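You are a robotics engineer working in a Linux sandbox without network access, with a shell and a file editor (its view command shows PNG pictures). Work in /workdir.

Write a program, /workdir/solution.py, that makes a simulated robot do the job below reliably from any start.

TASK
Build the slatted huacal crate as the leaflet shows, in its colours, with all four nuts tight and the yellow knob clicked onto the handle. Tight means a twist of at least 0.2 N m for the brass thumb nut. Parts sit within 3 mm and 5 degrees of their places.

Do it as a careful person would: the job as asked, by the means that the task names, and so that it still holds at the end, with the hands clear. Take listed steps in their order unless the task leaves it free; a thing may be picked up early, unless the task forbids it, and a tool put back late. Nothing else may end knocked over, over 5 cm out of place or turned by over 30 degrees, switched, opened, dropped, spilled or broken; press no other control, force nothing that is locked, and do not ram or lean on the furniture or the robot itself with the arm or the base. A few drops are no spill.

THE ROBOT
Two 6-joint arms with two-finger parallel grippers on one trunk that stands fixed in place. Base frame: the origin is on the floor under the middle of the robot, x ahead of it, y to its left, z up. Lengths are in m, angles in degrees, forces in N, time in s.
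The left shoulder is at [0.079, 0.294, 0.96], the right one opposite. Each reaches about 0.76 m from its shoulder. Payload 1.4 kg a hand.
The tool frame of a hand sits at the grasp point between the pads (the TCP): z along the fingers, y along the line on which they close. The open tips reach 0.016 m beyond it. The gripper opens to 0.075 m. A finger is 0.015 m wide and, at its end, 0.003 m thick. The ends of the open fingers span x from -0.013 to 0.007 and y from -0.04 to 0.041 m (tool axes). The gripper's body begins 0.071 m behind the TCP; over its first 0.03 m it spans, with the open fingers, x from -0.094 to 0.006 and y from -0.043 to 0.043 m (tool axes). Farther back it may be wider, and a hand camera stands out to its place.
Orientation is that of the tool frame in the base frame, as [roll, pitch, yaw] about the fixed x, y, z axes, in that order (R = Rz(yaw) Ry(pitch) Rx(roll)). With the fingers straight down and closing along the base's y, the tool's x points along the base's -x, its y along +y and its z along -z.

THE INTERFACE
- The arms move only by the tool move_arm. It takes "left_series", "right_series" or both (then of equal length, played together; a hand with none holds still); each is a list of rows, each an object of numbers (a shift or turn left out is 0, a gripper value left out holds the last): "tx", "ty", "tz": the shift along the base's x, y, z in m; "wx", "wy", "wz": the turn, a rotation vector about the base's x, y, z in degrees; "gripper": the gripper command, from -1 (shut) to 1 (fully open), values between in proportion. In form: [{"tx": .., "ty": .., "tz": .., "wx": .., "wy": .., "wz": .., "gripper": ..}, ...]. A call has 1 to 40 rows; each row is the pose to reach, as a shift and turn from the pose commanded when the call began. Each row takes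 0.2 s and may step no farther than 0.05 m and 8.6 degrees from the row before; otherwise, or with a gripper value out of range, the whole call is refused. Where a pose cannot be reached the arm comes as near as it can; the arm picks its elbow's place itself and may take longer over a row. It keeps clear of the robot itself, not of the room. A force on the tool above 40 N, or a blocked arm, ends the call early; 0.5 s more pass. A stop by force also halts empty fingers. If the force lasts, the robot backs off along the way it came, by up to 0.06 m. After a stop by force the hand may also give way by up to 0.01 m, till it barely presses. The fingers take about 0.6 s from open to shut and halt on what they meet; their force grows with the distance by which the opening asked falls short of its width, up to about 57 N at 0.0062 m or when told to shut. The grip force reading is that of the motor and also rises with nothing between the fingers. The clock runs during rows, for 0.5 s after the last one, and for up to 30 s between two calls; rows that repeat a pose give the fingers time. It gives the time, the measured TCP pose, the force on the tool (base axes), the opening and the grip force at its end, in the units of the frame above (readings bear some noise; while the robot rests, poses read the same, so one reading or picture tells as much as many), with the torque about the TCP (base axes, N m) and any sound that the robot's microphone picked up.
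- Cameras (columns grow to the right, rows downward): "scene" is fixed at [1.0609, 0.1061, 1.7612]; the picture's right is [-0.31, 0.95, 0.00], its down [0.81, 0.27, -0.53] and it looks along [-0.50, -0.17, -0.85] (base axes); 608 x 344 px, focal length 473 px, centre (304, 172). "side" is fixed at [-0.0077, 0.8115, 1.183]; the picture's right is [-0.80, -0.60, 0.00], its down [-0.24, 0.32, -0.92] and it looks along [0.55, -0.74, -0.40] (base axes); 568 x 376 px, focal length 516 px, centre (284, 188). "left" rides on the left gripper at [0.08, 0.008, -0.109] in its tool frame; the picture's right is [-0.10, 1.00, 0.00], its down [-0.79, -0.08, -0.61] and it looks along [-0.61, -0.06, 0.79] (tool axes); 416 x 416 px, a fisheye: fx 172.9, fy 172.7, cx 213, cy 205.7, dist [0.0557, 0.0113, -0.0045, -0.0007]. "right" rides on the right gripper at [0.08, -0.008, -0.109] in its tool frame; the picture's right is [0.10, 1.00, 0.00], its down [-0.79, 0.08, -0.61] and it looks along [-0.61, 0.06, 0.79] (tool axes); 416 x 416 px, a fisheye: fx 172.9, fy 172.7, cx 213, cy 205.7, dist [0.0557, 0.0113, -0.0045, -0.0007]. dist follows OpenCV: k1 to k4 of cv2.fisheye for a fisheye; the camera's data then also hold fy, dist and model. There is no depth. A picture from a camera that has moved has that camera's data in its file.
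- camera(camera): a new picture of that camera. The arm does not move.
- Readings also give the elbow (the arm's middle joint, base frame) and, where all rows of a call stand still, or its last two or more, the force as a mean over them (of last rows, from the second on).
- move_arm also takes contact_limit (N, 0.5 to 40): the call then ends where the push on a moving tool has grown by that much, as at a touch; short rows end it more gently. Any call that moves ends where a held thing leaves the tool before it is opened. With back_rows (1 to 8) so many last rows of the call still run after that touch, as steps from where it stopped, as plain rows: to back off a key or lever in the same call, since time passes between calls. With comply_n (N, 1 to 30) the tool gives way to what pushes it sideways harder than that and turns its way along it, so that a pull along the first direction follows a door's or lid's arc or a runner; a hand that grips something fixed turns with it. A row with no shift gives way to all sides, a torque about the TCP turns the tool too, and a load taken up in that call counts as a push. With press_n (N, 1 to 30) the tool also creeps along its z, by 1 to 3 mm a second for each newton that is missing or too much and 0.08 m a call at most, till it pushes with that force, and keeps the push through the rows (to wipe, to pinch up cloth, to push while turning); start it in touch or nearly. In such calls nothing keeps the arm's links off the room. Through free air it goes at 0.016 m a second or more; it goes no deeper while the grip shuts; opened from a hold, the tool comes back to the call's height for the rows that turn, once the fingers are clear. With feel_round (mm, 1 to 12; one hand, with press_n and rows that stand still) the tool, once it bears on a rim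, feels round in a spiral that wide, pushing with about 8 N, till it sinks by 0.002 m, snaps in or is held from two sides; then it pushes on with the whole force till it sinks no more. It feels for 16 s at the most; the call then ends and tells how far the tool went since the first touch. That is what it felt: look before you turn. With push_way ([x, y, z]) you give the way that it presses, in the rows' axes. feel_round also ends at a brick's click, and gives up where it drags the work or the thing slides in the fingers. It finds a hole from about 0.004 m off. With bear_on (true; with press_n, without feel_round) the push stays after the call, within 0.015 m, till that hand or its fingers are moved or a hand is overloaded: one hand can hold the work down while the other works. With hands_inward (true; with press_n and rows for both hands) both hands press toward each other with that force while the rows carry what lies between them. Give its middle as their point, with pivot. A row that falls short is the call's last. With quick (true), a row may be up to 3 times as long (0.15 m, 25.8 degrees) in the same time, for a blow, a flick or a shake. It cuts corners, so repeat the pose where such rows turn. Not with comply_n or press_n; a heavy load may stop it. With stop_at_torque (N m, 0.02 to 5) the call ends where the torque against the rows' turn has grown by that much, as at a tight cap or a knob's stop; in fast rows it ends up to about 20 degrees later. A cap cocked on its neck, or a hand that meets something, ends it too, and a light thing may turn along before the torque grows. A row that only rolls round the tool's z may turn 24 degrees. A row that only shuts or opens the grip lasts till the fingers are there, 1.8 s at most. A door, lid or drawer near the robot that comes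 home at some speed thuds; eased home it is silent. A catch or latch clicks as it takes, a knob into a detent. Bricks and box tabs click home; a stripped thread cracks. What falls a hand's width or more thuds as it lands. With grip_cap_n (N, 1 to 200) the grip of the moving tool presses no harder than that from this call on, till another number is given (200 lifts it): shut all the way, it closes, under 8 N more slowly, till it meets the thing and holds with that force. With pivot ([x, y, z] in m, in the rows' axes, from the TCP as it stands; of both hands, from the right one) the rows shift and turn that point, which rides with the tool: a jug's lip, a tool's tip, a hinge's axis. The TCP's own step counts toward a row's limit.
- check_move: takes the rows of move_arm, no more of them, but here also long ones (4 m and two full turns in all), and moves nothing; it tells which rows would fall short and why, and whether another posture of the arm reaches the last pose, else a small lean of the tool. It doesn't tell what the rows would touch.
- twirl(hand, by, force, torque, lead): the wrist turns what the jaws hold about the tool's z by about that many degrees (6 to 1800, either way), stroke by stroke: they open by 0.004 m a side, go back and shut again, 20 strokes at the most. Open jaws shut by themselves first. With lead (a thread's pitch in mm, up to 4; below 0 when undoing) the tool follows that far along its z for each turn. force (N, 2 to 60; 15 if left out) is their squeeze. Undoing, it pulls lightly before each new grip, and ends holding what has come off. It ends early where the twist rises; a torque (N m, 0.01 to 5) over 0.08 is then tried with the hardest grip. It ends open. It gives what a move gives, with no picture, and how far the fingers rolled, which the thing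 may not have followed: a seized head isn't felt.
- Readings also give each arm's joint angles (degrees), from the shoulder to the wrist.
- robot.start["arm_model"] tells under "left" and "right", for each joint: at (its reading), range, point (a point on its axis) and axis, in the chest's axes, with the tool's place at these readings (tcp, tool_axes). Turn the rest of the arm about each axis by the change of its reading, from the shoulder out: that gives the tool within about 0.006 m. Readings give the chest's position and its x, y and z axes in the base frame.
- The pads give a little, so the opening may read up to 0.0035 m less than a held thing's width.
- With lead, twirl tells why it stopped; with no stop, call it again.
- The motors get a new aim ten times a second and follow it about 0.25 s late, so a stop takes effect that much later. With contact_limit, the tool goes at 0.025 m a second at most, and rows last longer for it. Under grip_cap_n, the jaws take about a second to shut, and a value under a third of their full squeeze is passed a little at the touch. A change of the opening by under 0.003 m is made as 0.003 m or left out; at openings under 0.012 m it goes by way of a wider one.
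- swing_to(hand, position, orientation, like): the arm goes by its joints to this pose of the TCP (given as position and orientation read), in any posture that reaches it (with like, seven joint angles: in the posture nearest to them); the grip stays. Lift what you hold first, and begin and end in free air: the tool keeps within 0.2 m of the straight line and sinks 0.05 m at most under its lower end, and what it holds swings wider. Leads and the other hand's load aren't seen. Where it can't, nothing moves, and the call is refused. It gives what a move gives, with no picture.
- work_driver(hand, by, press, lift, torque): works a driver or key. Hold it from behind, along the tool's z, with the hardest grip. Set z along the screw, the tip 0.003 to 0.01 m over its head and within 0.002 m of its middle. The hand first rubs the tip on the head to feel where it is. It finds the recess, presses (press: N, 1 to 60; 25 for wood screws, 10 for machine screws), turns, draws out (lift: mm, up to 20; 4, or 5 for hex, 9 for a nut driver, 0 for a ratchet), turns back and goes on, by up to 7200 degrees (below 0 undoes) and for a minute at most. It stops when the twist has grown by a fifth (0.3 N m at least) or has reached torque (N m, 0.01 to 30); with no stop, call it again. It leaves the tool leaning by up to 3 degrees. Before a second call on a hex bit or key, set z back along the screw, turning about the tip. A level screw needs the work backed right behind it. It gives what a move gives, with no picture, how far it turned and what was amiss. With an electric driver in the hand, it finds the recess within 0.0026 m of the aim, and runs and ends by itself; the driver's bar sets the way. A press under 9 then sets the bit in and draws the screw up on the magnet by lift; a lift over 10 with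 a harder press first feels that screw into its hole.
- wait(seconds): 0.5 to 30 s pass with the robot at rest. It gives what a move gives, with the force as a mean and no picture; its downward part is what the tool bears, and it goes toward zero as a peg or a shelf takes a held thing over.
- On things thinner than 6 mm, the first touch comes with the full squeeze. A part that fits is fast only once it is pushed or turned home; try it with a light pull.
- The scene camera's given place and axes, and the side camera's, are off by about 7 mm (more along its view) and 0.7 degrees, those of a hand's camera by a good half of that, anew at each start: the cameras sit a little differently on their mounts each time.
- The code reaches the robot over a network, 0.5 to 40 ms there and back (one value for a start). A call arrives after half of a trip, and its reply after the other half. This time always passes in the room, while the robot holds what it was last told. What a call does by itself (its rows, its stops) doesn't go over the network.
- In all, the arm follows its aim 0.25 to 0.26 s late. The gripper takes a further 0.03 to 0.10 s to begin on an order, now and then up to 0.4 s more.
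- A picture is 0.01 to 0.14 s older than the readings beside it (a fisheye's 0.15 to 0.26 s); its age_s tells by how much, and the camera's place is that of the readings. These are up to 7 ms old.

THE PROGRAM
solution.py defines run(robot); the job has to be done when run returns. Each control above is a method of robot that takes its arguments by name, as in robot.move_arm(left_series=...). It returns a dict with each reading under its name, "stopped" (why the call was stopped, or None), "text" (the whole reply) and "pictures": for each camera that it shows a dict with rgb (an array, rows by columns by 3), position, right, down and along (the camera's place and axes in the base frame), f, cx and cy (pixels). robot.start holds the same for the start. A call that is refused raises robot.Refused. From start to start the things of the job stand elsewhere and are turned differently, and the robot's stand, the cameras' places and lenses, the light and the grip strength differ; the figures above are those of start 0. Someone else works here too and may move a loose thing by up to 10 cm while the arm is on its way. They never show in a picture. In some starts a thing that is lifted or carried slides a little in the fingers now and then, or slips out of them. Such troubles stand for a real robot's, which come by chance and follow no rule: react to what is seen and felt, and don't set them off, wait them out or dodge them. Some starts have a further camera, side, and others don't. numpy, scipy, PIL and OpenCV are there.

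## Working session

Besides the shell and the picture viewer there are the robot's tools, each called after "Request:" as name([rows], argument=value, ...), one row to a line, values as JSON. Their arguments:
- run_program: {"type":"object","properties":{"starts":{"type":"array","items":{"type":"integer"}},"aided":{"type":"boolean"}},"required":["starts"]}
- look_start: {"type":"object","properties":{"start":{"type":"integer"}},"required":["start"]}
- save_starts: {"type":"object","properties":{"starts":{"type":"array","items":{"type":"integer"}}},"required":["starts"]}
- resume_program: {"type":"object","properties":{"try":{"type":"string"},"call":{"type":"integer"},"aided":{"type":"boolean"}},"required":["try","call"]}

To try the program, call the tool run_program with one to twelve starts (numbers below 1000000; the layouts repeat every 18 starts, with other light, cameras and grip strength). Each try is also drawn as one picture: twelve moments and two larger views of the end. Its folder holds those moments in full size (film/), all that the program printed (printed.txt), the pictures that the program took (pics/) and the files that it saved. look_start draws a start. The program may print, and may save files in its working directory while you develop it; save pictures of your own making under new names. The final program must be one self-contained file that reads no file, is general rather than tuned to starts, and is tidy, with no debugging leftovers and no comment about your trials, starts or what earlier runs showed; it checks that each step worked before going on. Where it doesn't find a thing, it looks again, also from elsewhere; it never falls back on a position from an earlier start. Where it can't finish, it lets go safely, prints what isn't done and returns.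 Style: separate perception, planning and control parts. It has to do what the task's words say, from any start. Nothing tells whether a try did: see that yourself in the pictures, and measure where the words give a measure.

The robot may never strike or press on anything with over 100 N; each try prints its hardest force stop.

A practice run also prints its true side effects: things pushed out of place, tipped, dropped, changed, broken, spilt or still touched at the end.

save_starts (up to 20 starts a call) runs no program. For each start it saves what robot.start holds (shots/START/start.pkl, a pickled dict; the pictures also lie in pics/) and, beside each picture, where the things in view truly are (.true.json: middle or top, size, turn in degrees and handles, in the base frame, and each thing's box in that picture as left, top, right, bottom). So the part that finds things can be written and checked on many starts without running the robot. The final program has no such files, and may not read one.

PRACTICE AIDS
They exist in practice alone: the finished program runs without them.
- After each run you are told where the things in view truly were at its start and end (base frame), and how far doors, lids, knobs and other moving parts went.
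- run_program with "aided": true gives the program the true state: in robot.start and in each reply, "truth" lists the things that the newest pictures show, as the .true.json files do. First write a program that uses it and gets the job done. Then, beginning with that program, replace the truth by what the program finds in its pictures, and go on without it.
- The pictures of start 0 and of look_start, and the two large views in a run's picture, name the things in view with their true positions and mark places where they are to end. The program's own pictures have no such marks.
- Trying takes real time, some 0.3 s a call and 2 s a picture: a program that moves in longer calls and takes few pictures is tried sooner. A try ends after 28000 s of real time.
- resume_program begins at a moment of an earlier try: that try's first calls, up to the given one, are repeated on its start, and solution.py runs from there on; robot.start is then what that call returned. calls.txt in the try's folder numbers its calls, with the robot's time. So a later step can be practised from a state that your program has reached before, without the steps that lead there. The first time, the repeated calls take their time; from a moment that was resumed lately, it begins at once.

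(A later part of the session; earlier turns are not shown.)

```bash
cd /workdir; cat src/h_control.py; cat src/j_job.py
```

```text
# --------------------------------------------------------------------------------------
# Control: one arm
# --------------------------------------------------------------------------------------

FULL_OPENING = 0.075


def ran_through(reading):
    return not reading['stopped'] and 'as far as the arm can' not in reading['text']


def heard(reading, sound):
    return sound in str(reading.get('heard', ''))


def move_together(hands, aims):
    """Take both hands' commands evenly to new poses in the same time."""
    steps = [difference(hand.aim, aim) for hand, aim in zip(hands, aims)]
    count = min(30, max(len(line(hand.aim, aim, 0.008, 0.03)) for hand, aim in zip(hands, aims)))
    series = {}
    for hand, step in zip(hands, steps):
        series.update(hand.rows([displaced(hand.aim, step * min(1, k / count)) for k in range(1, count + 3)]))
    reading = hands[0].robot.move_arm(**series)
    for hand, aim in zip(hands, aims):
        hand.take_reading(reading, aim if ran_through(reading) else None)
    return reading


class Hand:
    """Moves the true tool along poses, making up for the soft joints, and keeps track of what it holds."""

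    def __init__(self, robot, side):
        self.robot, self.side, self.model = robot, side, ArmModel(side)
        self.reading = robot.start
        self.aim = self._read_pose()
        self.lag = np.zeros(6)
        self.mount = camera_mount(View(robot.start['pictures'][side]), self.aim, self.opening)
        self.load, self.grasp = [], None

    def _read_pose(self):
        turn = Rotation.from_euler('xyz', self.reading[self.side + '_orientation'], degrees=True)
        return pose(self.reading[self.side + '_position'], turn.as_matrix())

    @property
    def joints(self):
        return self.model.chain.inverse(self._read_pose())

    @property
    def tool(self):
        return self.model.tool(self.joints)

    @property
    def opening(self):
        return self.reading[self.side + '_grip_width']

    @property
    def force(self):
        return np.array(self.reading[self.side + '_force'])

    @property
    def torque(self):
        return np.array(self.reading[self.side + '_torque'])

    def view(self):
        view = View(self.robot.camera(camera=self.side)['pictures'][self.side])
        view.pose = self.tool @ self.mount
        hide_gripper(view, self.tool, self.opening)
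        return view

    def take_reading(self, reading, aim=None):
        """Without an aim, the call has ended somewhere on its way and the arm rests there."""
        self.reading = reading
        self.aim = displaced(self._read_pose(), self.lag) if aim is None else aim
        self.carry(self.load)

    def carry(self, load):
        """The bodies that go with the tool, each with its pose in the tool's frame; the gripped one first."""
        self.load = load
        for body, hold in load:
            body.pose = self.tool @ hold

    @property
    def hold(self):
        return self.load[0][1]

    def correct(self, change=None):
        """Add what a picture says about the tool's pose here, or forget all that on leaving for elsewhere."""
        self.model.drift = np.eye(4) if change is None else change @ self.model.drift
        self.carry(self.load)

    def rows(self, aims, opening=None):
        rows = []
        for aim in aims:
            step = difference(self.aim, aim)
            rows.append(dict(zip(('tx', 'ty', 'tz', 'wx', 'wy', 'wz'), np.r_[step[:3], np.degrees(step[3:])].tolist())))
            if opening is not None:
                rows[-1]['gripper'] = float(np.clip(2 * opening / FULL_OPENING - 1, -1, 1))
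        return {self.side + '_series': rows}

    def _send(self, aims, opening=None, **options):
        reading = self.robot.move_arm(**self.rows(aims, opening), **options)
        self.take_reading(reading, aims[-1] if ran_through(reading) else None)
        return not reading['stopped'] and norm(difference(self.aim, aims[-1]) * np.repeat([1, 0.1], 3)) < 0.01

    def _nominal(self, T):
        q = self.model.joints(T)
        if np.isnan(q).any():
            raise Setback('a pose is out of reach')
        return self.model.chain.forward(q)

    def follow(self, poses, touching=False, **options):
        """One row for each pose. What a free move ends short by is added to the next ones."""
        aims = [self.aim]
        for T in poses:
            aims += list(line(aims[-1], displaced(self._nominal(T), self.lag), 0.048, math.radians(25 if 'quick' in options else 8.4)))
        for first in range(1, len(aims), 20):
            if not self._send(aims[first:first + 20], **options):
                return False
        if not touching:
            self.lag += 0.7 * difference(self._read_pose(), self._nominal(poses[-1]))
        return True

    def must_follow(self, poses, **options):
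        if not self.follow(poses, **options):
            raise Setback(f'the {self.side} arm was stopped: {self.reading["stopped"] or "out of reach"}')

    def move(self, T, pace=0.02, **options):
        self.must_follow([*line(self.tool, T, pace, 5 * pace), T], **options)

    def settle(self, T, tolerance=0.001, tries=4):
        for _ in range(tries):
            error = difference(self.tool, T)
            if norm(error[:3]) < tolerance and norm(error[3:]) < 8 * tolerance:
                return
            self.must_follow([T, T])

    def approach(self, T, tolerance=0.0007):
        """Bring the load to a pose always from the same side: the first joint has play that its reading doesn't show."""
        aside = 0.005 * self.model.sign * rot_z(self.model.bearing(T[:3, 3]))[:, 1]
        for _ in range(2):
            self.must_follow([shifted(T, k * aside) for k in (1, 1, 0.5, 0.2, 0, 0)])
            if norm(lead_offsets(self.load[0][0], T @ self.hold)[:, :2], axis=1).max() < tolerance:
                return

    def grip(self, opening, force=200):
        self._send([self.aim], opening, grip_cap_n=force)
        if opening == 0:
            self._send([self.aim] * 2)


# --------------------------------------------------------------------------------------
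# The job
# --------------------------------------------------------------------------------------

def take_shots(hands, poses):
    shots = []
    for hand in hands:
        for spec in poses:
            T = mirrored(hand, *spec)
            hand.follow([*hand.model.swing(hand.tool, T, 0.04), T], opening=0)
            shots.append(Shot(hand))
    return shots


def survey(hands):
    """Look over the table from above; calibrate both arms and map the parts."""
    shots = take_shots(hands, SURVEY)
    rough = [(shot, slats) for shot in shots for slats in [rough_slats(shot.view)] if slats]
    Calibration(hands, [shot for shot, _ in rough]).by_edges([slats for _, slats in rough], (7, 6, 4, 3, 2, 1.5))
    calibration = Calibration(hands, shots)
    for shot, T in zip(shots, calibration.cameras(calibration.errors)):
        shot.view.pose = T
        shot.found = find(shot.view, KIT)
    for gate in (0, 0.02, 0.01):
        calibration.by_pairs(gate)
    bodies = [body.may_slide(0.01, 0.05) for body in merge_findings(shots)]
    calibration.by_edges([[b for b in bodies if norm(b.position - shot.view.pose[:3, 3]) < 0.5] for shot in shots], (6, 4, 3, 2, 1.5))
    return Scene(bodies, *table_maps([shot.view for shot in shots], bodies))


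def area_of(states, outline, margin):
    area = np.zeros(MAP_SIZE, np.uint8)
    for points in placed(np.asarray(states), outline):
        cv2.fillConvexPoly(area, cv2.convexHull(np.column_stack(cells(points)[::-1]).astype(np.int32)), 1)
    return cv2.dilate(area, disc(margin)) > 0


class Job:
    """Decides on the next step from what is known to be done."""

    def __init__(self, hands, scene):
        self.hands, self.scene, self.worker = hands, scene, Worker(hands, scene)
        near_edge = MAP_CORNER[0] + MAP_CELL * scene.table[:, cells((0, 0))[1]].argmax()
        self.station = np.array([max(0.37, near_edge + 0.08), 0.035, math.pi / 2])
        self.tight, self.rest_home, self.setbacks = set(), None, 0

    def usual_takers(self, body):
        grasps = GRASPS[body.kind]
        if body.kind == 'rod':
            return [(hand, grasps.poses[g], grasps.widths[g]) for _, hand, g, _ in self.rod_options(pose_of(self.station))]
        return [(hand, grasps.poses[g], grasps.widths[g]) for hand in self.hands for g in np.argsort(grasps.costs)[:4]]

    def shift(self, body, wanted, reserved, ledges=()):
        """Move a part to a better spot, the rod together with its rest; False if there is no way to."""
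        for rest in [rest for rest in self.scene.of_kind('rest') if lies_on(body, rest)]:
            body, wanted = rest, [(hand, inv(rest.pose) @ body.pose @ T, width) for hand, T, width in wanted]
        if body.kind == 'rest' and self.rest_home is None:
            self.rest_home = body.pose.copy()
        relay = plan_relay(self.scene, self.hands, body, wanted, reserved, ledges)
        if relay:
            hand, grasp, spot = relay
            self.worker.pick(hand, body, grasp)
            self.worker.put(hand, pose(spot[:3, 3], (spot @ GRASPS[body.kind].poses[grasp] @ hand.hold)[:3, :3]))
            return True
        drag = plan_finger_drag(self.scene, self.hands, body) if body.kind in LAYERS else None
        if drag:
            self.worker.drag(drag[0], body, *drag[1:])
        return bool(drag)

    def put_down(self, hand):
        """Put what a hand holds on the nearest free spot."""
        load = [body for body, _ in hand.load]
        reserved = area_of([state_of(self.scene.crate.pose), self.station], DECK_OUTLINE, 0.02)
        spots = free_spots(self.scene, load[0], load, reserved)
        poses = spots @ inv(hand.hold)
        costs = reach_costs(hand.model, poses) + 5 * norm(poses[:, :3, 3] - hand.tool[:3, 3], axis=1)
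        best = np.argsort(costs)[:300]
        costs = costs[best] + grasp_costs(hand.model, Room(self.scene, load), poses[best], np.full(len(best), hand.opening + 0.002))
        if not np.isfinite(costs).any():
            raise Setback('there is no room to put a part down')
        self.worker.put(hand, spots[best[costs.argmin()]])

    def bring_floor(self):
        """Clear one part out of the floor's way, or pull the floor nearer to its station. False once it is there."""
        scene, state = self.scene, state_of(self.scene.crate.pose)
        pull, passed = None, [state]
        if station_miss(state, self.station) > 1:
            for strokes in plan_floor_strokes(scene, self.hands, self.station)[:40]:
                pull = plan_post_pull(scene, self.hands, *strokes[0])
                if pull:
                    passed = np.vstack([states for _, _, states in strokes])
                    break
            else:
                raise Setback('the floor is out of reach')
        around = area_of([self.station], DECK_OUTLINE, 0.02)
        in_the_way = around | area_of(passed, DECK_OUTLINE, 0.003)
        reserved = area_of(np.vstack([passed, np.linspace(state, self.station, 8)]), DECK_OUTLINE, 0.045)
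        blockers = [b for b in scene.loose if in_the_way[cells(apply(b.pose, b.shape.edges[:, :3]))].any()]
        blockers = [next((rod for rod in scene.of_kind('rod') if lies_on(rod, b)), b) for b in blockers]
        for body in sorted(dict.fromkeys(blockers), key=lambda b: (b.kind != 'rod', b.position[0])):
            if self.shift(body, self.usual_takers(body), reserved):
                return True
            log('  cannot shift', body.kind)  # dev
        if pull:
            self.worker.pull_floor(*pull, np.r_[strokes[0][1], 0], strokes[0][2][-1])
        return bool(pull)

    def fetch(self, kind, options, ledges=()):
        """Pick up a part for the cheapest of the options (cost, hand, grasp, place) and return hand and place.

        Where none can be had so, bring one nearer and return None."""
        scene, grasps = self.scene, GRASPS[kind]
        for hand in [hand for hand in self.hands if hand.load]:
            fitting = [o for o in options if hand.load[0][0].kind == kind and o[1] is hand and o[2] == hand.grasp]
            if fitting and (self.setbacks % 3 or kind == 'rod'):
                return hand, min(fitting, key=lambda o: o[0])[3]
            return self.put_down(hand)
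        if not scene.of_kind(kind):
            self.worker.look_round(kind)
        bodies = scene.of_kind(kind)
        if not bodies or not options:
            raise Setback(f'there is no {kind} part to be had')
        costs = {(hand, body): pick_costs(hand, scene, body) for hand in self.hands for body in bodies}
        _, body, (_, hand, grasp, place) = min(((o[0] + costs[o[1], b][o[2]], b, o) for o in options for b in bodies), key=lambda c: c[0])
        if np.isfinite(costs[hand, body][grasp]):
            self.worker.pick(hand, body, grasp)
            return hand, place
        best = sorted(options, key=lambda o: o[0] + grasps.costs[o[2]])
        wanted = [(h, grasps.poses[g], grasps.widths[g]) for hand in self.hands for _, h, g, _ in [o for o in best if o[1] is hand][:6]]
        reserved = area_of([state_of(scene.crate.pose)], DECK_OUTLINE, 0.02)
        for body in sorted(bodies, key=lambda b: min(hand.model.distance(b.position) for hand in self.hands)):
            if self.shift(body, wanted, reserved, ledges):
                return None
        raise Setback(f'no {kind} part is within reach')

    def add_slat(self, kind, places):
        crate, grasps, room = self.scene.crate, GRASPS[kind], Room(self.scene)
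        options = [(lowest_release(hand.model, room, crate.pose @ place, grasps.poses[g], grasps.widths[g])[1], hand, g, place)
                   for hand in self.hands for place in places for g in np.flatnonzero(grasps.costs < 0.8)]
        taken = self.fetch(kind, [option for option in options if np.isfinite(option[0])])
        if taken:
            self.worker.thread(*taken)

    def add_nut(self, seats):
        crate, grasps, options = self.scene.crate, GRASPS['nut'], []
        for hand, seat, (first, lean) in itertools.product(self.hands, seats, enumerate(LEANS)):
            stroke = len(plan_stroke(hand.model, crate, seat, grasps.poses[first])) if 18 <= lean <= 39 else 0
            if stroke >= 22:
                options += [(20 / stroke, hand, g, seat) for g in range(first, len(grasps.costs), len(LEANS))]
        taken = self.fetch('nut', options)
        if taken:
            self.worker.start_nut(*taken)

    def turner(self, seat):
        """The hand that best turns the nut at this seat."""
        crate = self.scene.crate
        return max(self.hands, key=lambda hand: len(plan_stroke(hand.model, crate, seat, NUT_GRIP))
                   - 100 * hand.model.distance(apply(crate.pose, seat[:3, 3])))

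    def tighten_nuts(self, numbers):
        hand = self.turner(NUT_SEATS[numbers[0]])
        helper = self.worker.other(hand)
        self.worker.hold_crate(helper)
        for number in [n for n in numbers if self.turner(NUT_SEATS[n]) is hand]:
            if self.worker.tighten(hand, NUT_SEATS[number], helper):
                self.tight.add(number)
            else:
                self.scene.crate.take_off(NUT_SEATS[number], 0.01)
                self.scene.crate.add('nut', STARTED_NUTS[number])
        self.worker.release_crate(helper)

    def rod_options(self, crate_pose):
        """The hand leans so far that its camera sees the rod's tip between the fingers."""
        grasps = GRASPS['rod']
        options = [(sliding_cost(hand.model, crate_pose @ seat, 'rod', inv(T), ROD_L + 0.01), hand, g, seat)
                   for hand in self.hands for seat in ROD_SEATS for g, T in enumerate(grasps.poses)
                   if LEANS[g] > 30 and (crate_pose @ seat)[1, 0] * hand.model.sign < 0]
        return [option for option in options if np.isfinite(option[0])]

    def add_rod(self):
        taken = self.fetch('rod', self.rod_options(self.scene.crate.pose))
        if taken:
            self.worker.insert_rod(*taken)

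    def add_knob(self, rod_seat):
        crate, grasps = self.scene.crate, GRASPS['knob']
        hand = next(hand for hand in self.hands if (crate.pose @ rod_seat)[1, 0] * hand.model.sign > 0)
        options = [(sliding_cost(hand.model, crate.pose @ rod_seat @ KNOB_SEAT, 'knob', round_hold(T), SPIGOT + 0.03), hand, g, rod_seat)
                   for g, T in enumerate(grasps.poses) if round_hold(T)[2, 0] < -0.3]
        taken = self.fetch('knob', [option for option in options if np.isfinite(option[0])])
        if taken:
            self.worker.click_on(*taken)

    def rest_is_home(self):
        return self.rest_home is None or any(norm(difference(rest.pose, self.rest_home) * np.repeat([1, 0.1], 3)) < 0.025
                                             for rest in self.scene.of_kind('rest'))

    def return_rest(self):
        """The rod's rest goes back to where it stood; the crate makes room for it first."""
        scene, grasps, home = self.scene, GRASPS['rest'], self.rest_home
        place, outline = [state_of(home)], rim(REST_L / 2, REST_W / 2)
        if area_of(place, outline, 0.035)[cells(apply(scene.crate.pose, DECK_OUTLINE))].any():
            return self.worker.move_crate(*plan_crate_move(scene, self.hands, area_of(place, outline, 0.055)))
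        room = Room(scene, scene.of_kind('rest'))
        options = [(cost, hand, g, home) for hand in self.hands
                   for g, cost in enumerate(grasp_costs(hand.model, room, home @ grasps.poses, grasps.widths)) if np.isfinite(cost)]
        taken = self.fetch('rest', options)
        if taken:
            self.worker.put(*taken)

    def tasks(self):
        """What is left to do, in the leaflet's order: a name and an action that brings it a step further."""
        crate = self.scene.crate
        for layer, kind in enumerate(LAYERS):
            places = crate.free(slat_places(layer))
            if places:
                yield f'layer {layer + 1} of the slats', functools.partial(self.add_slat, kind, places + [T @ HALF_TURN for T in places])
        for seat, started in zip(NUT_SEATS, STARTED_NUTS):
            if not crate.free([started]):
                yield 'running a nut down', functools.partial(self.worker.run_down, self.turner(seat), seat)
        if crate.free(NUT_SEATS):
            yield 'setting the nuts on', functools.partial(self.add_nut, crate.free(NUT_SEATS))
        if len(self.tight) < len(POSTS):
            yield 'tightening the nuts', functools.partial(self.tighten_nuts, sorted(set(range(len(POSTS))) - self.tight))
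        if not crate.place_of('rod'):
            yield 'the handle rod', self.add_rod
        if not crate.place_of('knob'):
            yield 'the knob', lambda: self.add_knob(crate.place_of('rod')[0])
        if not self.rest_is_home():
            yield "putting the rod's rest back", self.return_rest

    def step(self):
        """Do the next thing that the job needs. False when nothing is left."""
        if not (self.scene.crate.parts or any(hand.load for hand in self.hands)) and self.bring_floor():
            return True
        for _, action in self.tasks():
            action()
            return True
        return False

    def recover(self, refusal):
        for hand in sorted(self.hands, key=lambda hand: not hand.load):
            with contextlib.suppress(Setback, refusal):
                self.worker.back_off(hand)

    def finish(self, refusal):
        """Put down what is still held, and take the hands clear."""
        for hand in self.hands:
            with contextlib.suppress(Setback, refusal):
                if hand.load:
                    self.put_down(hand)
            with contextlib.suppress(Setback, refusal):
                self.worker.park(hand)
```

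```bash
cd /workdir; cat src/i_skills.py
```

```text
# --------------------------------------------------------------------------------------
# Control: handling parts
# --------------------------------------------------------------------------------------

PARK = ((0.26, 0.44, 0.97), 25, 8)
SURVEY = (((0.33, 0.45, 0.95), 75, 10), ((0.52, 0.50, 0.93), 15, 35), ((0.55, 0.27, 0.93), 10, 35),
          ((0.48, 0.08, 0.95), -25, 28), ((0.32, 0.08, 0.95), -85, 10), ((0.36, 0.28, 0.93), -50, 5), PARK)
SECOND_SURVEY = (((0.44, 0.40, 0.88), 40, 15), ((0.46, 0.22, 0.95), -10, 15), ((0.30, 0.30, 0.90), 0, 0), ((0.42, 0.56, 0.90), 60, 25))
SEARCH = [radius * rot_z(math.radians(angle))[:2, 0] for radius, angles in
          ((0.0, (0,)), (0.0013, (0, 180, 120, 300, 240, 60)), (0.0026, (0, 180, 45, 225, 135, 315))) for angle in angles]


def mirrored(hand, position, heading, lean):
    """A pose that is given for the left hand, for either hand."""
    sign = hand.model.sign
    return hand_pose(np.array(position) * (1, sign, 1), heading * sign, lean)


def has_moved(before, body):
    step = difference(before, body.pose)
    return norm(step[:3]) > 0.012 or norm(step[3:]) > 0.12


class Worker:
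    """Single moves with the hands, each guided and checked by the hand's camera."""

    def __init__(self, hands, scene):
        self.hands, self.scene = hands, scene
        self.away = []

    def other(self, hand):
        return next(h for h in self.hands if h is not hand)

    def room(self, hand):
        return Room(self.scene, [body for body, _ in hand.load])

    def travel(self, hand, goal, opening=None, beside=None):
        """The other hand gets out of the way first, unless the two are to work beside each other."""
        for other in [h for h in self.away if h not in (hand, beside)]:
            self.park(other)
        self.away = [h for h in self.hands if h in (hand, beside)]
        self.go(hand, goal, opening)

    def go(self, hand, goal, opening=None):
        if norm(goal[:3, 3] - hand.tool[:3, 3]) > 0.08:
            hand.correct()
        corners = [hand.tool] + plan_route(hand, self.room(hand), goal, max(hand.opening, opening or 0))
        poses = []
        for A, B in zip(corners, corners[1:]):
            if np.abs(A - B).max() > 1e-6:
                poses += [*hand.model.swing(A, B, 0.03 if hand.load else 0.04), B]
        hand.must_follow(poses or [goal], opening=opening)

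    def park(self, hand):
        self.go(hand, mirrored(hand, *PARK))
        self.away = [h for h in self.away if h is not hand]

    def watch(self, hand, body):
        """Look, and give up the step if the body isn't where it was planned for."""
        before = body.pose.copy()
        view = self.scene.look(hand, body)
        if body not in self.scene.bodies or has_moved(before, body):
            raise Setback(f'the {body.kind} part is not where it was')
        return view

    def close_in(self, hand, body, grasp, opening, hover=HOVER, beside=None):
        """Bring the fingers to a tool pose that is given in the body's frame."""
        self.travel(hand, backed(body.pose @ grasp, hover), opening, beside)
        self.watch(hand, body)
        hand.move(backed(body.pose @ grasp, 0.02))
        hand.settle(backed(body.pose @ grasp, 0.02), 0.002, 1)
        self.watch(hand, body)
        hand.settle(backed(body.pose @ grasp, 0.018), 0.0012, 3)
        hand.move(backed(body.pose @ grasp, 0.002), 0.007)
        hand.settle(body.pose @ grasp, 0.0012, 2)

    def withdraw(self, hand, distance=HOVER):
        for T in (backed(hand.tool, share * distance) for share in (1, 0.7, 0.4)):
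            if hand.model.margin(T) > JOINT_MARGIN / 2:
                return hand.move(T, 0.015)

    def pick(self, hand, body, grasp):
        T, width = GRASPS[body.kind].poses[grasp], GRASPS[body.kind].widths[grasp]
        load = [body] + [b for b in self.scene.of_kind('rod') if body.kind == 'rest' and lies_on(b, body)]
        wide = Room(self.scene, load).fits_hand(np.array([backed(body.pose @ T, d) for d in (0, 0.015, 0.03)]), width + PLAY_WIDE).all()
        log('pick', hand.side, body.kind, body.position.round(3), 'grasp', apply(T, PAD)[0].round(3), np.degrees(np.arccos(-T[2, 2])).round(), wide, 't', hand.reading['time_s'])  # dev
        self.close_in(hand, body, T, width + (PLAY_WIDE if wide else PLAY_NARROW))
        log('    at', (own_step(body.pose @ T, hand.tool)[:3] * 1e3).round(1))  # dev
        hand.grip(0)
        log('    width', hand.opening, width)  # dev
        if not -0.006 < hand.opening - width < 0.003:
            hand.grip(width + PLAY_WIDE)
            self.withdraw(hand)
            self.scene.look(hand, body)
            raise Setback(f'the grasp on the {body.kind} part failed')
        hold = pose(apply(inv(hand.tool), body.position) * (1, 0, 1), (round_hold(T) if body.kind in ROUND else inv(T))[:3, :3])
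        hand.carry([(b, hold @ inv(body.pose) @ b.pose) for b in load])
        hand.grasp = grasp
        hand.move(shifted(hand.tool, 0.016 * UP), 0.006)
        self.withdraw(hand, 0.03)

    def let_go(self, hand, play=PLAY_NARROW):
        hand.carry([])
        hand.grip(hand.opening + play + 0.002)

    def put(self, hand, goal):
        body = hand.load[0][0]
        log('put', hand.side, body.kind, goal[:3, 3].round(3), np.degrees(yaw_of(goal)).round())  # dev
        self.travel(hand, backed(goal @ inv(hand.hold), HOVER))
        self.scene.look(hand)
        T = goal @ inv(hand.hold)
        hand.move(shifted(T, 0.012 * UP), 0.012)
        hand.settle(shifted(T, 0.006 * UP), 0.002, 2)
        hand.move(shifted(T, -0.002 * UP), 0.003, touching=True)
        self.let_go(hand)
        for carried in [body] + [b for b in self.scene.loose if b is not body and lies_on(b, body)]:
            carried.pose = pose(np.r_[carried.position[:2], goal[2, 3]], rot_z(yaw_of(carried.pose)))
        self.withdraw(hand)
        self.watch(hand, body)

    def pull_floor(self, hand, T, shift, outcome):
        crate = self.scene.crate
        log('pull', hand.side, T[:3, 3].round(3), shift, 'from', state_of(crate.pose), 'to', outcome, 't', hand.reading['time_s'])  # dev
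        self.close_in(hand, crate, inv(crate.pose) @ T, 0.032)
        hand.grip(0, 15)
        if hand.opening > 0.002:
            hand.move(shifted(hand.tool, shift), 0.012)
            crate.pose = pose_of(outcome)
        hand.grip(0.032)
        self.withdraw(hand, 0.06)
        self.scene.look(hand, crate)
        log('    now', state_of(crate.pose))  # dev

    def drag(self, hand, body, T, shift, outcome):
        """Pull a slat over the table with the shut fingertips pressed into one of its holes."""
        log('drag', hand.side, body.kind, T[:3, 3].round(3), shift, 'from', state_of(body.pose), 'to', outcome, 't', hand.reading['time_s'])  # dev
        self.close_in(hand, body, inv(body.pose) @ T, 0.0)
        pressed = shifted(hand.tool, -0.012 * UP)
        hand.must_follow([*line(hand.tool, pressed, 0.004, 1), *line(pressed, shifted(pressed, shift), 0.01, 1)], touching=True)
        body.pose = pose_of(outcome)
        hand.move(shifted(hand.tool, HOVER * UP), 0.015)
        self.scene.look(hand, body)
        log('    now', state_of(body.pose))  # dev

    # ---- slats onto the posts ----

    def fitted(self, body, place):
        self.scene.loose.remove(body)
        self.scene.crate.add(body.kind, place)
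        for hand in self.hands:
            hand.carry([])

    def offsets(self, body, place):
        return lead_offsets(body, self.scene.crate.pose @ place)

    def tool_for(self, hand, place, gap, aside=(0, 0)):
        """The tool's pose that holds its load this far short of a place on the crate. A rod is swung aside, not shifted."""
        kind = hand.load[0][0].kind
        shift = leads(kind)[1] @ (*aside, gap)
        if kind == 'rod':
            head = np.array([-ROD_L / 2, 0, ROD_Z])
            change = pose(head + shift * (1, 0, 0), rot(np.cross((1, 0, 0), shift) / ROD_L)) @ pose(-head)
        else:
            change = pose(shift)
        return self.scene.crate.pose @ place @ change @ inv(hand.hold)

    def line_up(self, hand, place, lift):
        """Bring the load's holes over their posts at this height."""
        for _ in range(5):
            offsets = self.offsets(hand.load[0][0], place) - lift * UP
            log('    over', (offsets * 1e3).round(1).ravel())  # dev
            if norm(offsets[:, :2], axis=1).max() < 0.0008 and np.abs(offsets[:, 2]).max() < 0.004:
                return
            T = self.tool_for(hand, place, lift + 0.004 * (norm(offsets, axis=1).max() > 0.01))
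            hand.approach(T)
            self.watch(hand, self.scene.crate)

    def pass_rim(self, hand, place, rim, wobbles):
        """Lower the load past the posts' ends or shoulders, wobbling it by each of these sizes till it goes."""
        for wobble in wobbles:
            T = self.tool_for(hand, place, rim)
            way = wobbling(T, wobble) if wobble else line(hand.tool, T, 0.002, 1)
            hand.must_follow([*way, *[shifted(T, -depth * UP) for depth in (0.005, 0.009, 0.013, 0.013)]], touching=True)
            heights = self.offsets(hand.load[0][0], place)[:, 2] - rim
            log('    down', wobble * 1e3, (heights * 1e3).round(1), np.round(hand.reading[hand.side + '_force']))  # dev
            if heights.max() < -0.006:
                return
            hand.move(shifted(hand.tool, (0.006 - heights.min()) * UP), 0.006)
            self.watch(hand, self.scene.crate)
            self.line_up(hand, place, rim + 0.004)
        raise Setback('a slat would not go on the posts')

    def thread(self, hand, place):
        """Set the held slat on two posts and lead it down to its place."""
        crate, body = self.scene.crate, hand.load[0][0]
        top = POST_TOP - place[2, 3]
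        log('thread', hand.side, body.kind, place[:3, 3], 't', hand.reading['time_s'])  # dev
        self.travel(hand, self.tool_for(hand, place, top + 0.022))
        self.watch(hand, crate)
        self.line_up(hand, place, top + 0.004)
        self.pass_rim(hand, place, top, (0, 0, 0.005, 0, 0.005, 0.006))
        self.pass_rim(hand, place, top - THREAD, (0.004, 0.005, 0.004, 0.005, 0.006))
        drop, _ = lowest_release(hand.model, self.room(hand), crate.pose @ place, inv(hand.hold), hand.opening + 0.002)
        hand.follow([*line(hand.tool, self.tool_for(hand, place, drop - 0.002), 0.008, 1)], touching=True, contact_limit=15)
        log('    led', drop, (self.offsets(body, place) * 1e3).round(1).ravel())  # dev
        if self.offsets(body, place)[:, 2].max() > drop + 0.007:
            hand.must_follow([*wobbling(self.tool_for(hand, place, drop), 0.003), self.tool_for(hand, place, drop - 0.003)], touching=True)
            log('    again', drop, (self.offsets(body, place) * 1e3).round(1).ravel())  # dev
        if self.offsets(body, place)[:, 2].max() > drop + 0.007:
            raise Setback('a slat sticks on the posts')
        self.fitted(body, place)
        self.let_go(hand)
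        hand.move(shifted(hand.tool, (top + 0.012 - drop) * UP), 0.02)
        self.scene.look(hand, crate)

    # ---- nuts ----

    def peck(self, hand, place, rim, aside, depth=0.008):
        """Push the load lightly against a rim, and tell how far short of it the load seems to stop."""
        body = hand.load[0][0]
        gap, T = self.offsets(body, place)[0, 2], self.tool_for(hand, place, rim + 0.005, aside)
        back = unit(T[:3, 3] - self.tool_for(hand, place, rim, aside)[:3, 3])
        hand.must_follow([shifted(hand.tool, (rim + 0.006 - gap) * back)], touching=True)
        hand.approach(T)
        hand.move(shifted(T, -(0.005 + depth) * back), 0.002, touching=True)
        log('    peck', (np.array(aside) * 1e3).round(1), ((self.offsets(body, place)[0] - rim * UP) * 1e3).round(1), hand.force)  # dev
        return self.offsets(body, place)[0, 2] - rim

    def find_post(self, hand, place):
        """A first touch beside the bore tells how low the nut hangs; then try here and there till it sinks."""
        crate, body = self.scene.crate, hand.load[0][0]
        for _ in range(3):
            self.watch(hand, crate)
            self.line_up(hand, place, THREAD + 0.006)
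            height = self.peck(hand, place, THREAD, (0, 0.005))
            sight = body.position + NUT_H / 2 * UP - (hand.tool @ hand.mount)[:3, 3]
            hand.carry([(body, inv(hand.tool) @ shifted(body.pose, -np.clip(height, -0.005, 0.007) * sight / sight[2]))])
            hand.move(shifted(hand.tool, 0.008 * UP), 0.004)
            hand.approach(self.tool_for(hand, place, THREAD + 0.006))
            self.watch(hand, crate)
            if any(self.peck(hand, place, THREAD, aside) < -0.0027 for aside in SEARCH):
                return
            hand.move(shifted(hand.tool, 0.012 * UP), 0.004)
        raise Setback('a nut would not go on its post')

    def start_nut(self, hand, seat):
        """Set the held nut on a post and give it a first turn."""
        body = hand.load[0][0]
        places = plan_stroke(hand.model, self.scene.crate, seat, inv(hand.hold))[3:]
        log('nut', hand.side, seat[:3, 3], len(places), 't', hand.reading['time_s'])  # dev
        self.travel(hand, self.tool_for(hand, places[0], THREAD + 0.018))
        self.find_post(hand, places[0])
        hand.must_follow([self.tool_for(hand, place, THREAD - 0.01) for place in places[::2]], touching=True)
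        log('    turned', (self.offsets(body, seat)[0] * 1e3).round(1), hand.force, hand.torque)  # dev
        hand.move(shifted(hand.tool, 0.001 * UP), touching=True)
        self.fitted(body, shifted(seat, NUT_TRAVEL * UP))
        self.let_go(hand)
        hand.move(shifted(hand.tool, 0.018 * UP), 0.01)

    def stroke(self, hand, seat, places, pace, force, torque):
        """Take the nut anew and turn it through these places; the angle turned, and whether the torque stopped it."""
        crate = self.scene.crate
        self.watch(hand, crate)
        hand.settle(crate.pose @ places[0] @ NUT_GRIP, 0.0012, 2)
        hand.grip(0, force)
        if abs(hand.opening - 2 * NUT_R) > 0.004:
            if hand.opening < 2 * NUT_COLLAR_R:
                crate.take_off(seat, 0.01)
            raise Setback('a nut is not where it should be')
        start, way = hand.tool, [shifted(crate.pose @ place @ NUT_GRIP, -0.001 * UP) for place in places]
        free = hand.follow([T for A, B in zip(way, way[1:]) for T in line(A, B, 1, pace)], touching=True, stop_at_torque=torque)
        turned = (yaw_of(start) - yaw_of(hand.tool) + 0.3) % (2 * math.pi) - 0.3
        log('    stroke', round(math.degrees(turned)), 'w', hand.opening, hand.force, hand.torque, (hand.reading['stopped'] or '')[:60], (state_of(crate.pose) * (1e3, 1e3, 57.3)).round(1), hand.reading['time_s'], hand.reading.get('heard', ''))  # dev
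        stiff = 'torque' in (hand.reading['stopped'] or '') or hand.torque[2] > torque + 0.03
        self.let_go(hand)
        return turned, stiff

    def turn_back(self, hand, places):
        """With the fingers open round the nut, go back to the first of its places."""
        way = self.scene.crate.pose @ places @ NUT_GRIP
        now = np.argmin([norm(rotvec(inv(hand.tool) @ T)) for T in way])
        hand.must_follow([*way[now::-5], way[0], way[0]], quick=True)

    def reach_nut(self, hand, place, beside=None):
        crate = self.scene.crate
        self.close_in(hand, crate, place @ NUT_GRIP, 2 * NUT_R + PLAY_NARROW + 0.002, 0.03, beside)

    def run_down(self, hand, seat):
        """Turn a nut down its thread till it bears."""
        crate, lift = self.scene.crate, NUT_TRAVEL
        log('run down', hand.side, seat[:3, 3])  # dev
        self.reach_nut(hand, shifted(plan_stroke(hand.model, crate, seat, NUT_GRIP)[0], lift * UP))
        for _ in range(24):
            places = pose(lift * UP) @ plan_stroke(hand.model, crate, seat, NUT_GRIP)
            self.turn_back(hand, places)
            turned, stiff = self.stroke(hand, seat, places[::2], 0.15, 20, 0.12)
            lift = max(0.0, lift - PITCH * turned / (2 * math.pi))
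            if stiff:
                break
        self.withdraw(hand, 0.025)
        log('    lift', lift)  # dev
        crate.take_off(seat, 0.01)
        crate.add('nut', seat)

    def tighten(self, hand, seat, helper, torque=0.36):
        """Tighten a nut that bears, while the other hand holds the crate."""
        places = plan_stroke(hand.model, self.scene.crate, seat, NUT_GRIP)
        places = places[len(places) // 2 - 6:][:13]
        log('tighten', hand.side, seat[:3, 3])  # dev
        self.reach_nut(hand, places[0], helper)
        for _ in range(3):
            _, stiff = self.stroke(hand, seat, places, 0.03, 200, torque)
            if stiff:
                break
            self.turn_back(hand, places)
        self.withdraw(hand, 0.03)
        return stiff

    def hold_crate(self, hand, beside=None):
        """Take the nearer lug and bear down on it a little."""
        self.close_in(hand, self.scene.crate, plan_lug_grasp(hand, self.scene), LUG_W + PLAY_WIDE, beside=beside)
        hand.grip(0)
        log('hold', hand.side, hand.opening)  # dev
        hand.move(shifted(hand.tool, -0.008 * UP), 0.004, touching=True)

    def release_crate(self, hand):
        hand.move(shifted(hand.tool, 0.001 * UP), 0.004, touching=True)
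        self.let_go(hand, PLAY_WIDE)
        self.withdraw(hand)

    # ---- the handle ----

    def pass_eye(self, hand, place, rim, depth=0.005):
        """Try the load here and there till it goes past a rim; the pictures tell, for the crate may give way instead."""
        body = hand.load[0][0]
        self.line_up(hand, place, rim + 0.006)
        for aside in SEARCH * 2:
            self.peck(hand, place, rim, 1.3 * aside, 0.012)
            self.watch(hand, self.scene.crate)
            log('      seen', ((self.offsets(body, place)[0] - rim * UP) * 1e3).round(1))  # dev
            if self.offsets(body, place)[0, 2] < rim - depth:
                return
        raise Setback(f'the {body.kind} would not go in')

    def insert_rod(self, hand, seat):
        crate, body = self.scene.crate, hand.load[0][0]
        log('rod', hand.side, 't', hand.reading['time_s'])  # dev
        self.travel(hand, self.tool_for(hand, seat, ROD_L - HEAD_L + 0.025))
        self.hold_crate(self.other(hand), hand)
        self.watch(hand, crate)
        self.pass_eye(hand, seat, ROD_L - HEAD_L)
        for gap in (0.15, 0.09, SPIGOT + LUG_T + 0.012):
            hand.move(self.tool_for(hand, seat, gap), 0.01, touching=True)
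            self.watch(hand, crate)
            log('      at', (self.offsets(body, seat)[0] * 1e3).round(1), hand.force)  # dev
        self.pass_eye(hand, seat, SPIGOT + LUG_T)
        hand.move(self.tool_for(hand, seat, -0.004), 0.004, touching=True)
        self.watch(hand, crate)
        log('      home', (self.offsets(body, seat)[0] * 1e3).round(1), hand.force)  # dev
        if self.offsets(body, seat)[0, 2] > 0.004:
            raise Setback('the rod sticks in the eyes')
        self.fitted(body, seat)
        self.let_go(hand)
        self.release_crate(self.other(hand))
        self.withdraw(hand)

    def click_on(self, hand, rod_seat):
        """Push the held knob on the rod's tip while the other hand pushes against it at the rod's head."""
        crate, body, seat, helper = self.scene.crate, hand.load[0][0], rod_seat @ KNOB_SEAT, self.other(hand)
        log('knob', hand.side, 't', hand.reading['time_s'])  # dev
        self.travel(hand, self.tool_for(hand, seat, SPIGOT + 0.025))
        self.close_in(helper, crate, rod_seat @ GRASPS['rod'].poses[-1], 2 * HEAD_R + PLAY_WIDE, beside=hand)
        helper.grip(0)
        log('    head', helper.opening)  # dev
        if abs(helper.opening - 2 * HEAD_R) > 0.005:
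            raise Setback("the rod's head is not where it should be")
        along = (crate.pose @ rod_seat)[:3, 0]
        helper.move(shifted(helper.tool, 0.005 * along), 0.003, touching=True)
        self.watch(hand, crate)
        self.pass_eye(hand, seat, SPIGOT, 0.003)
        if not press_together(hand, helper, along):
            raise Setback('the knob did not click')
        self.fitted(body, seat)
        for step in (self.let_go, self.withdraw):
            step(hand)
            step(helper)

    def move_crate(self, hand, grasp, goal):
        """Slide the finished crate over the table by its handle."""
        crate = self.scene.crate
        log('crate', hand.side, state_of(goal))  # dev
        self.close_in(hand, crate, grasp, 2 * ROD_R + PLAY_WIDE)
        hand.grip(0)
        if abs(hand.opening - 2 * ROD_R) > 0.005:
            raise Setback('the grasp on the handle failed')
        hand.must_follow([shifted(T, 0.003 * UP) for T in line(hand.tool, goal @ grasp, 0.012, 0.05)], touching=True)
        hand.move(shifted(hand.tool, -0.002 * UP), touching=True)
        crate.pose = pose_of(state_of(hand.tool @ inv(grasp)))
        self.let_go(hand, PLAY_WIDE)
        self.withdraw(hand)
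        self.scene.look(hand, crate)

    # ---- after a setback ----

    def back_off(self, hand):
        """Get a hand and its load out of whatever they were at."""
        if hand.load and hand.opening < 0.006:
            log('  lost', hand.load[0][0].kind)  # dev
            self.scene.loose = [b for b in self.scene.loose if b not in dict(hand.load)]
            hand.carry([])
        if hand.load:
            body, room = hand.load[0][0], self.room(hand)
            ways = [shifted(hand.tool, d * body.pose[:3, :3] @ leads(body.kind)[1][:, 2]) for d in np.arange(0.01, 0.26, 0.01)]
            free = [T for T in ways if room.clear(T @ hand.hold, outline_points(body.shape), 1)]
            if free:
                hand.move(free[0], 0.006, touching=True)
        elif hand in self.away:
            if hand.reading[hand.side + '_grip_force'] > 5:
                self.let_go(hand)
            self.withdraw(hand)

    def look_round(self, wanted):
        """Look over the table from one place after another till a part of this kind turns up."""
        for spec, hand in itertools.product(SURVEY + SECOND_SURVEY, self.hands):
            if wanted in self.scene.missing() and not hand.load:
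                with contextlib.suppress(Setback):
                    self.go(hand, mirrored(hand, *spec))
                    self.scene.look(hand)


def press_together(hand, helper, along):
    """Push the hands toward each other, harder and harder, while both stay where they are; True at a snap."""
    pair, ways = (hand, helper), (-along, along)
    starts, aims = [h.tool for h in pair], [h.aim for h in pair]
    pushes, snapped = [np.zeros(6), np.zeros(6)], False
    for _ in range(12):
        errors = [difference(h.tool, T) for h, T in zip(pair, starts)]
        closed = (errors[0] - errors[1])[:3] @ along
        errors[0][:3] -= closed * along
        for push, error, way in zip(pushes, errors, ways):
            push += 0.8 * error + np.r_[0.007 * way, 0, 0, 0]
        reading = move_together(pair, [displaced(T, push) for T, push in zip(aims, pushes)])
        log('    press %.1f' % (closed * 1e3), hand.force, helper.force, reading['stopped'], reading.get('heard'))  # dev
        snapped = heard(reading, 'snap') or heard(reading, 'click')
        if snapped or not ran_through(reading) or norm(hand.force) > 35:
            break
    move_together(pair, aims)
    log('    eased %.1f' % (1e3 * (difference(hand.tool, starts[0]) - difference(helper.tool, starts[1]))[:3] @ along), hand.force, helper.force)  # dev
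    return snapped


def wobbling(T, size):
    """Poses that sink through a pose while they cross over it to and fro and twist a little."""
    return [displaced(T, np.r_[size * math.sin(k * math.pi / 3) * rot_z(0.19 * k)[:, 0] + (0.003 - 0.00022 * k) * UP,
                               0, 0, 4.4 * size * math.sin(0.72 * k)]) for k in range(1, 37)]


def lies_on(rod, rest):
    if (rod.kind, rest.kind) != ('rod', 'rest'):
        return False
    offset = apply(inv(rest.pose), rod.position)
    return abs(offset[0]) < 0.05 and abs(offset[1]) < 0.008
```

```bash
cd /workdir; ls runs | tail -12; cat tmp/lg.py; cat tmp/heard.py; cat tmp/cl.py; cat tmp/dev.py; python3 tmp/heard.py $(ls runs | grep 023) 2>&1 | cut -c1-170 | head -70
```

```text
020_start9
021_start9
022_start9
023_start10
023_start12
023_start13
023_start16
023_start17
023_start2
023_start3
023_start5
023_start7
import sys,re
run,a,b=sys.argv[1],int(sys.argv[2]),int(sys.argv[3]); pat=sys.argv[4] if len(sys.argv)>4 else '.'
n=0
for l in open(f'/workdir/runs/{run}/dev.txt'):
    m=re.search(r'(?:look|call|SETBACK) (\d+)',l)
    if m: n=int(m.group(1))
    if a<=n<=b and re.search(pat,l): print(re.sub(r'\s+',' ',l).replace('[ ','[')[:170])
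import pickle,sys
for run in sys.argv[1:]:
    f=open(f'/workdir/runs/{run}/log.pkl','rb'); out=[]
    while True:
        try: n,name,kw,r=pickle.load(f)
        except EOFError: break
        if r.get('heard'): out.append('%d:%s'%(n,str(r['heard'])[:40]))
    print(run,out)
import pickle,sys,numpy as np
np.set_printoptions(suppress=True,linewidth=200)
run,a,b=sys.argv[1],int(sys.argv[2]),int(sys.argv[3]); f=open(f'/workdir/runs/{run}/log.pkl','rb')
while True:
    try: n,name,kw,r=pickle.load(f)
    except EOFError: break
    if n>b: break
    if n<a or name=='camera': continue
    for s in ('left','right'):
        if s+'_series' in kw:
            rows=kw[s+'_series']; l=rows[-1]
            print(n,s[0],len(rows),'cmd',*['%.0f'%(l.get(k,0)*1e3) for k in('tx','ty','tz')],'/',*['%.0f'%l.get(k,0) for k in('wx','wy','wz')],'g%.2f'%l['gripper'] if 'gripper' in l else '','pos',*['%.1f'%(x*1e3) for x in r[s+'_position']],'yaw %.1f'%r[s+'_orientation'][2],'F',*['%.0f'%x for x in r[s+'_force']],'T',*r[s+'_torque'],'w %.1f'%(r[s+'_grip_width']*1e3),(r['stopped'] or '')[:70])
import pickle, glob, json, sys, time, os
os.environ.setdefault('OPENBLAS_NUM_THREADS','1')
for f in sorted(glob.glob('/workdir/src/[a-z]_*.py')): exec(compile(open(f).read(),f,'exec'))
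sys.path.insert(0,'/workdir/tmp'); from mont import mont
np.set_printoptions(precision=3,suppress=True,linewidth=170)
def load(run):
    out=[]; f=open(f'/workdir/runs/{run}/log.pkl','rb')
    while True:
        try: out.append(pickle.load(f))
        except EOFError: break
    files=sorted(glob.glob(f'/workdir/runs/{run}/pics/*.png')); cams={}
    for p in files: cams.setdefault(p.split('_')[-1][:-4],[]).append(p)
    last=None
    for e in out:
        n,name,kw,r=e[:4]
        if 'left_position' in r: last=r
        r['last']=last
        for c,p in r.get('pictures',{}).items():
            if 'png' in p: p['rgb']=cv2.imdecode(p['png'],1)
            else: p['file']=cams[c].pop(0); p['rgb']=cv2.imread(p['file'])[...,::-1]
    return out
def rp(r,side): return pose(r[side+'_position'],Rotation.from_euler('xyz',r[side+'_orientation'],degrees=True).as_matrix())
def truth_bodies(s):
    th={}
    for f in glob.glob(f'/workdir/shots/{s%18}/pics/*.true.json'):
        for t in json.load(open(f))['things']: th[(t['name'],tuple(t['centre']))]=t
    out=[]
    for t in th.values():
        k={'huacal':'floor','wooden':'rod'}.get(t['name'].split()[0],t['name'].split()[0]); yaw=t['yaw']-(90 if k=='rod' else 0)
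        out.append(Body(k,pose([*t['centre'][:2],TABLE_Z],rot_z(np.radians(yaw)))))
    return out
def draw(view,E,s=3,box=None):
    im=cv2.resize(np.clip(view.rgb[...,::-1],0,255).astype(np.uint8),None,fx=s,fy=s,interpolation=cv2.INTER_CUBIC)
    if E is not None and len(E.owner):
        uv=view.pixels(E.points()); m=np.abs(E.equations()[0]) if hasattr(E,'found') else np.zeros(len(uv))
        for i,p in enumerate(uv):
            ok=(E.found[i] and m[i]<1) if hasattr(E,'found') else True
            cv2.circle(im,tuple(np.rint(((p+.5)*s-.5)*4).astype(int)),4,(255,0,255) if ok else (0,255,255),-1,cv2.LINE_AA,2)
    if box is not None: im=im[int(box[1]*s):int(box[3]*s),int(box[0]*s):int(box[2]*s)]
    return im
def crude_mask(v):
    dark=(v.rgb.max(2)<75)&(np.ptp(v.rgb,axis=2)<22); dark[:172]=0; dark[:, :90]=0; dark[:,345:]=0
    dark=cv2.morphologyEx(dark.astype(np.uint8),cv2.MORPH_OPEN,np.ones((3,3))); dark[272:,90:345]=1
    v.usable[cv2.dilate(dark,np.ones((5,5)))>0]=0
def log(*a): print(*a)
class _R:
    n=0; start={'time_s':0}
def state(run,n):
    exec(open('/workdir/exp/run.py').read().split('def run(')[0],globals())
    return load_state(_R(),f'/workdir/runs/{run}/state_{n}.pkl')
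def view_at(L,n,hand):
    e=[e for e in L if e[0]==n][0]; hand.reading=e[3]['last']
    v=View(e[3]['pictures'][hand.side]); v.pose=hand.tool@hand.mount; hide_gripper(v,hand.tool,hand.opening); return v
def wire(im,v,body,s,box,col):
    p,_,_=edge_points(body,v.pose[:3,3])
    for u in v.pixels(apply(body.pose,p)): cv2.circle(im,tuple(np.rint(((u-box[:2]+.5)*s-.5)*4).astype(int)),5,col,-1,cv2.LINE_AA,2)
023_start10 []
023_start12 ['1500:thud', '1853:thud']
023_start13 []
023_start16 []
023_start17 []
023_start2 []
023_start3 []
023_start5 []
023_start7 []
```

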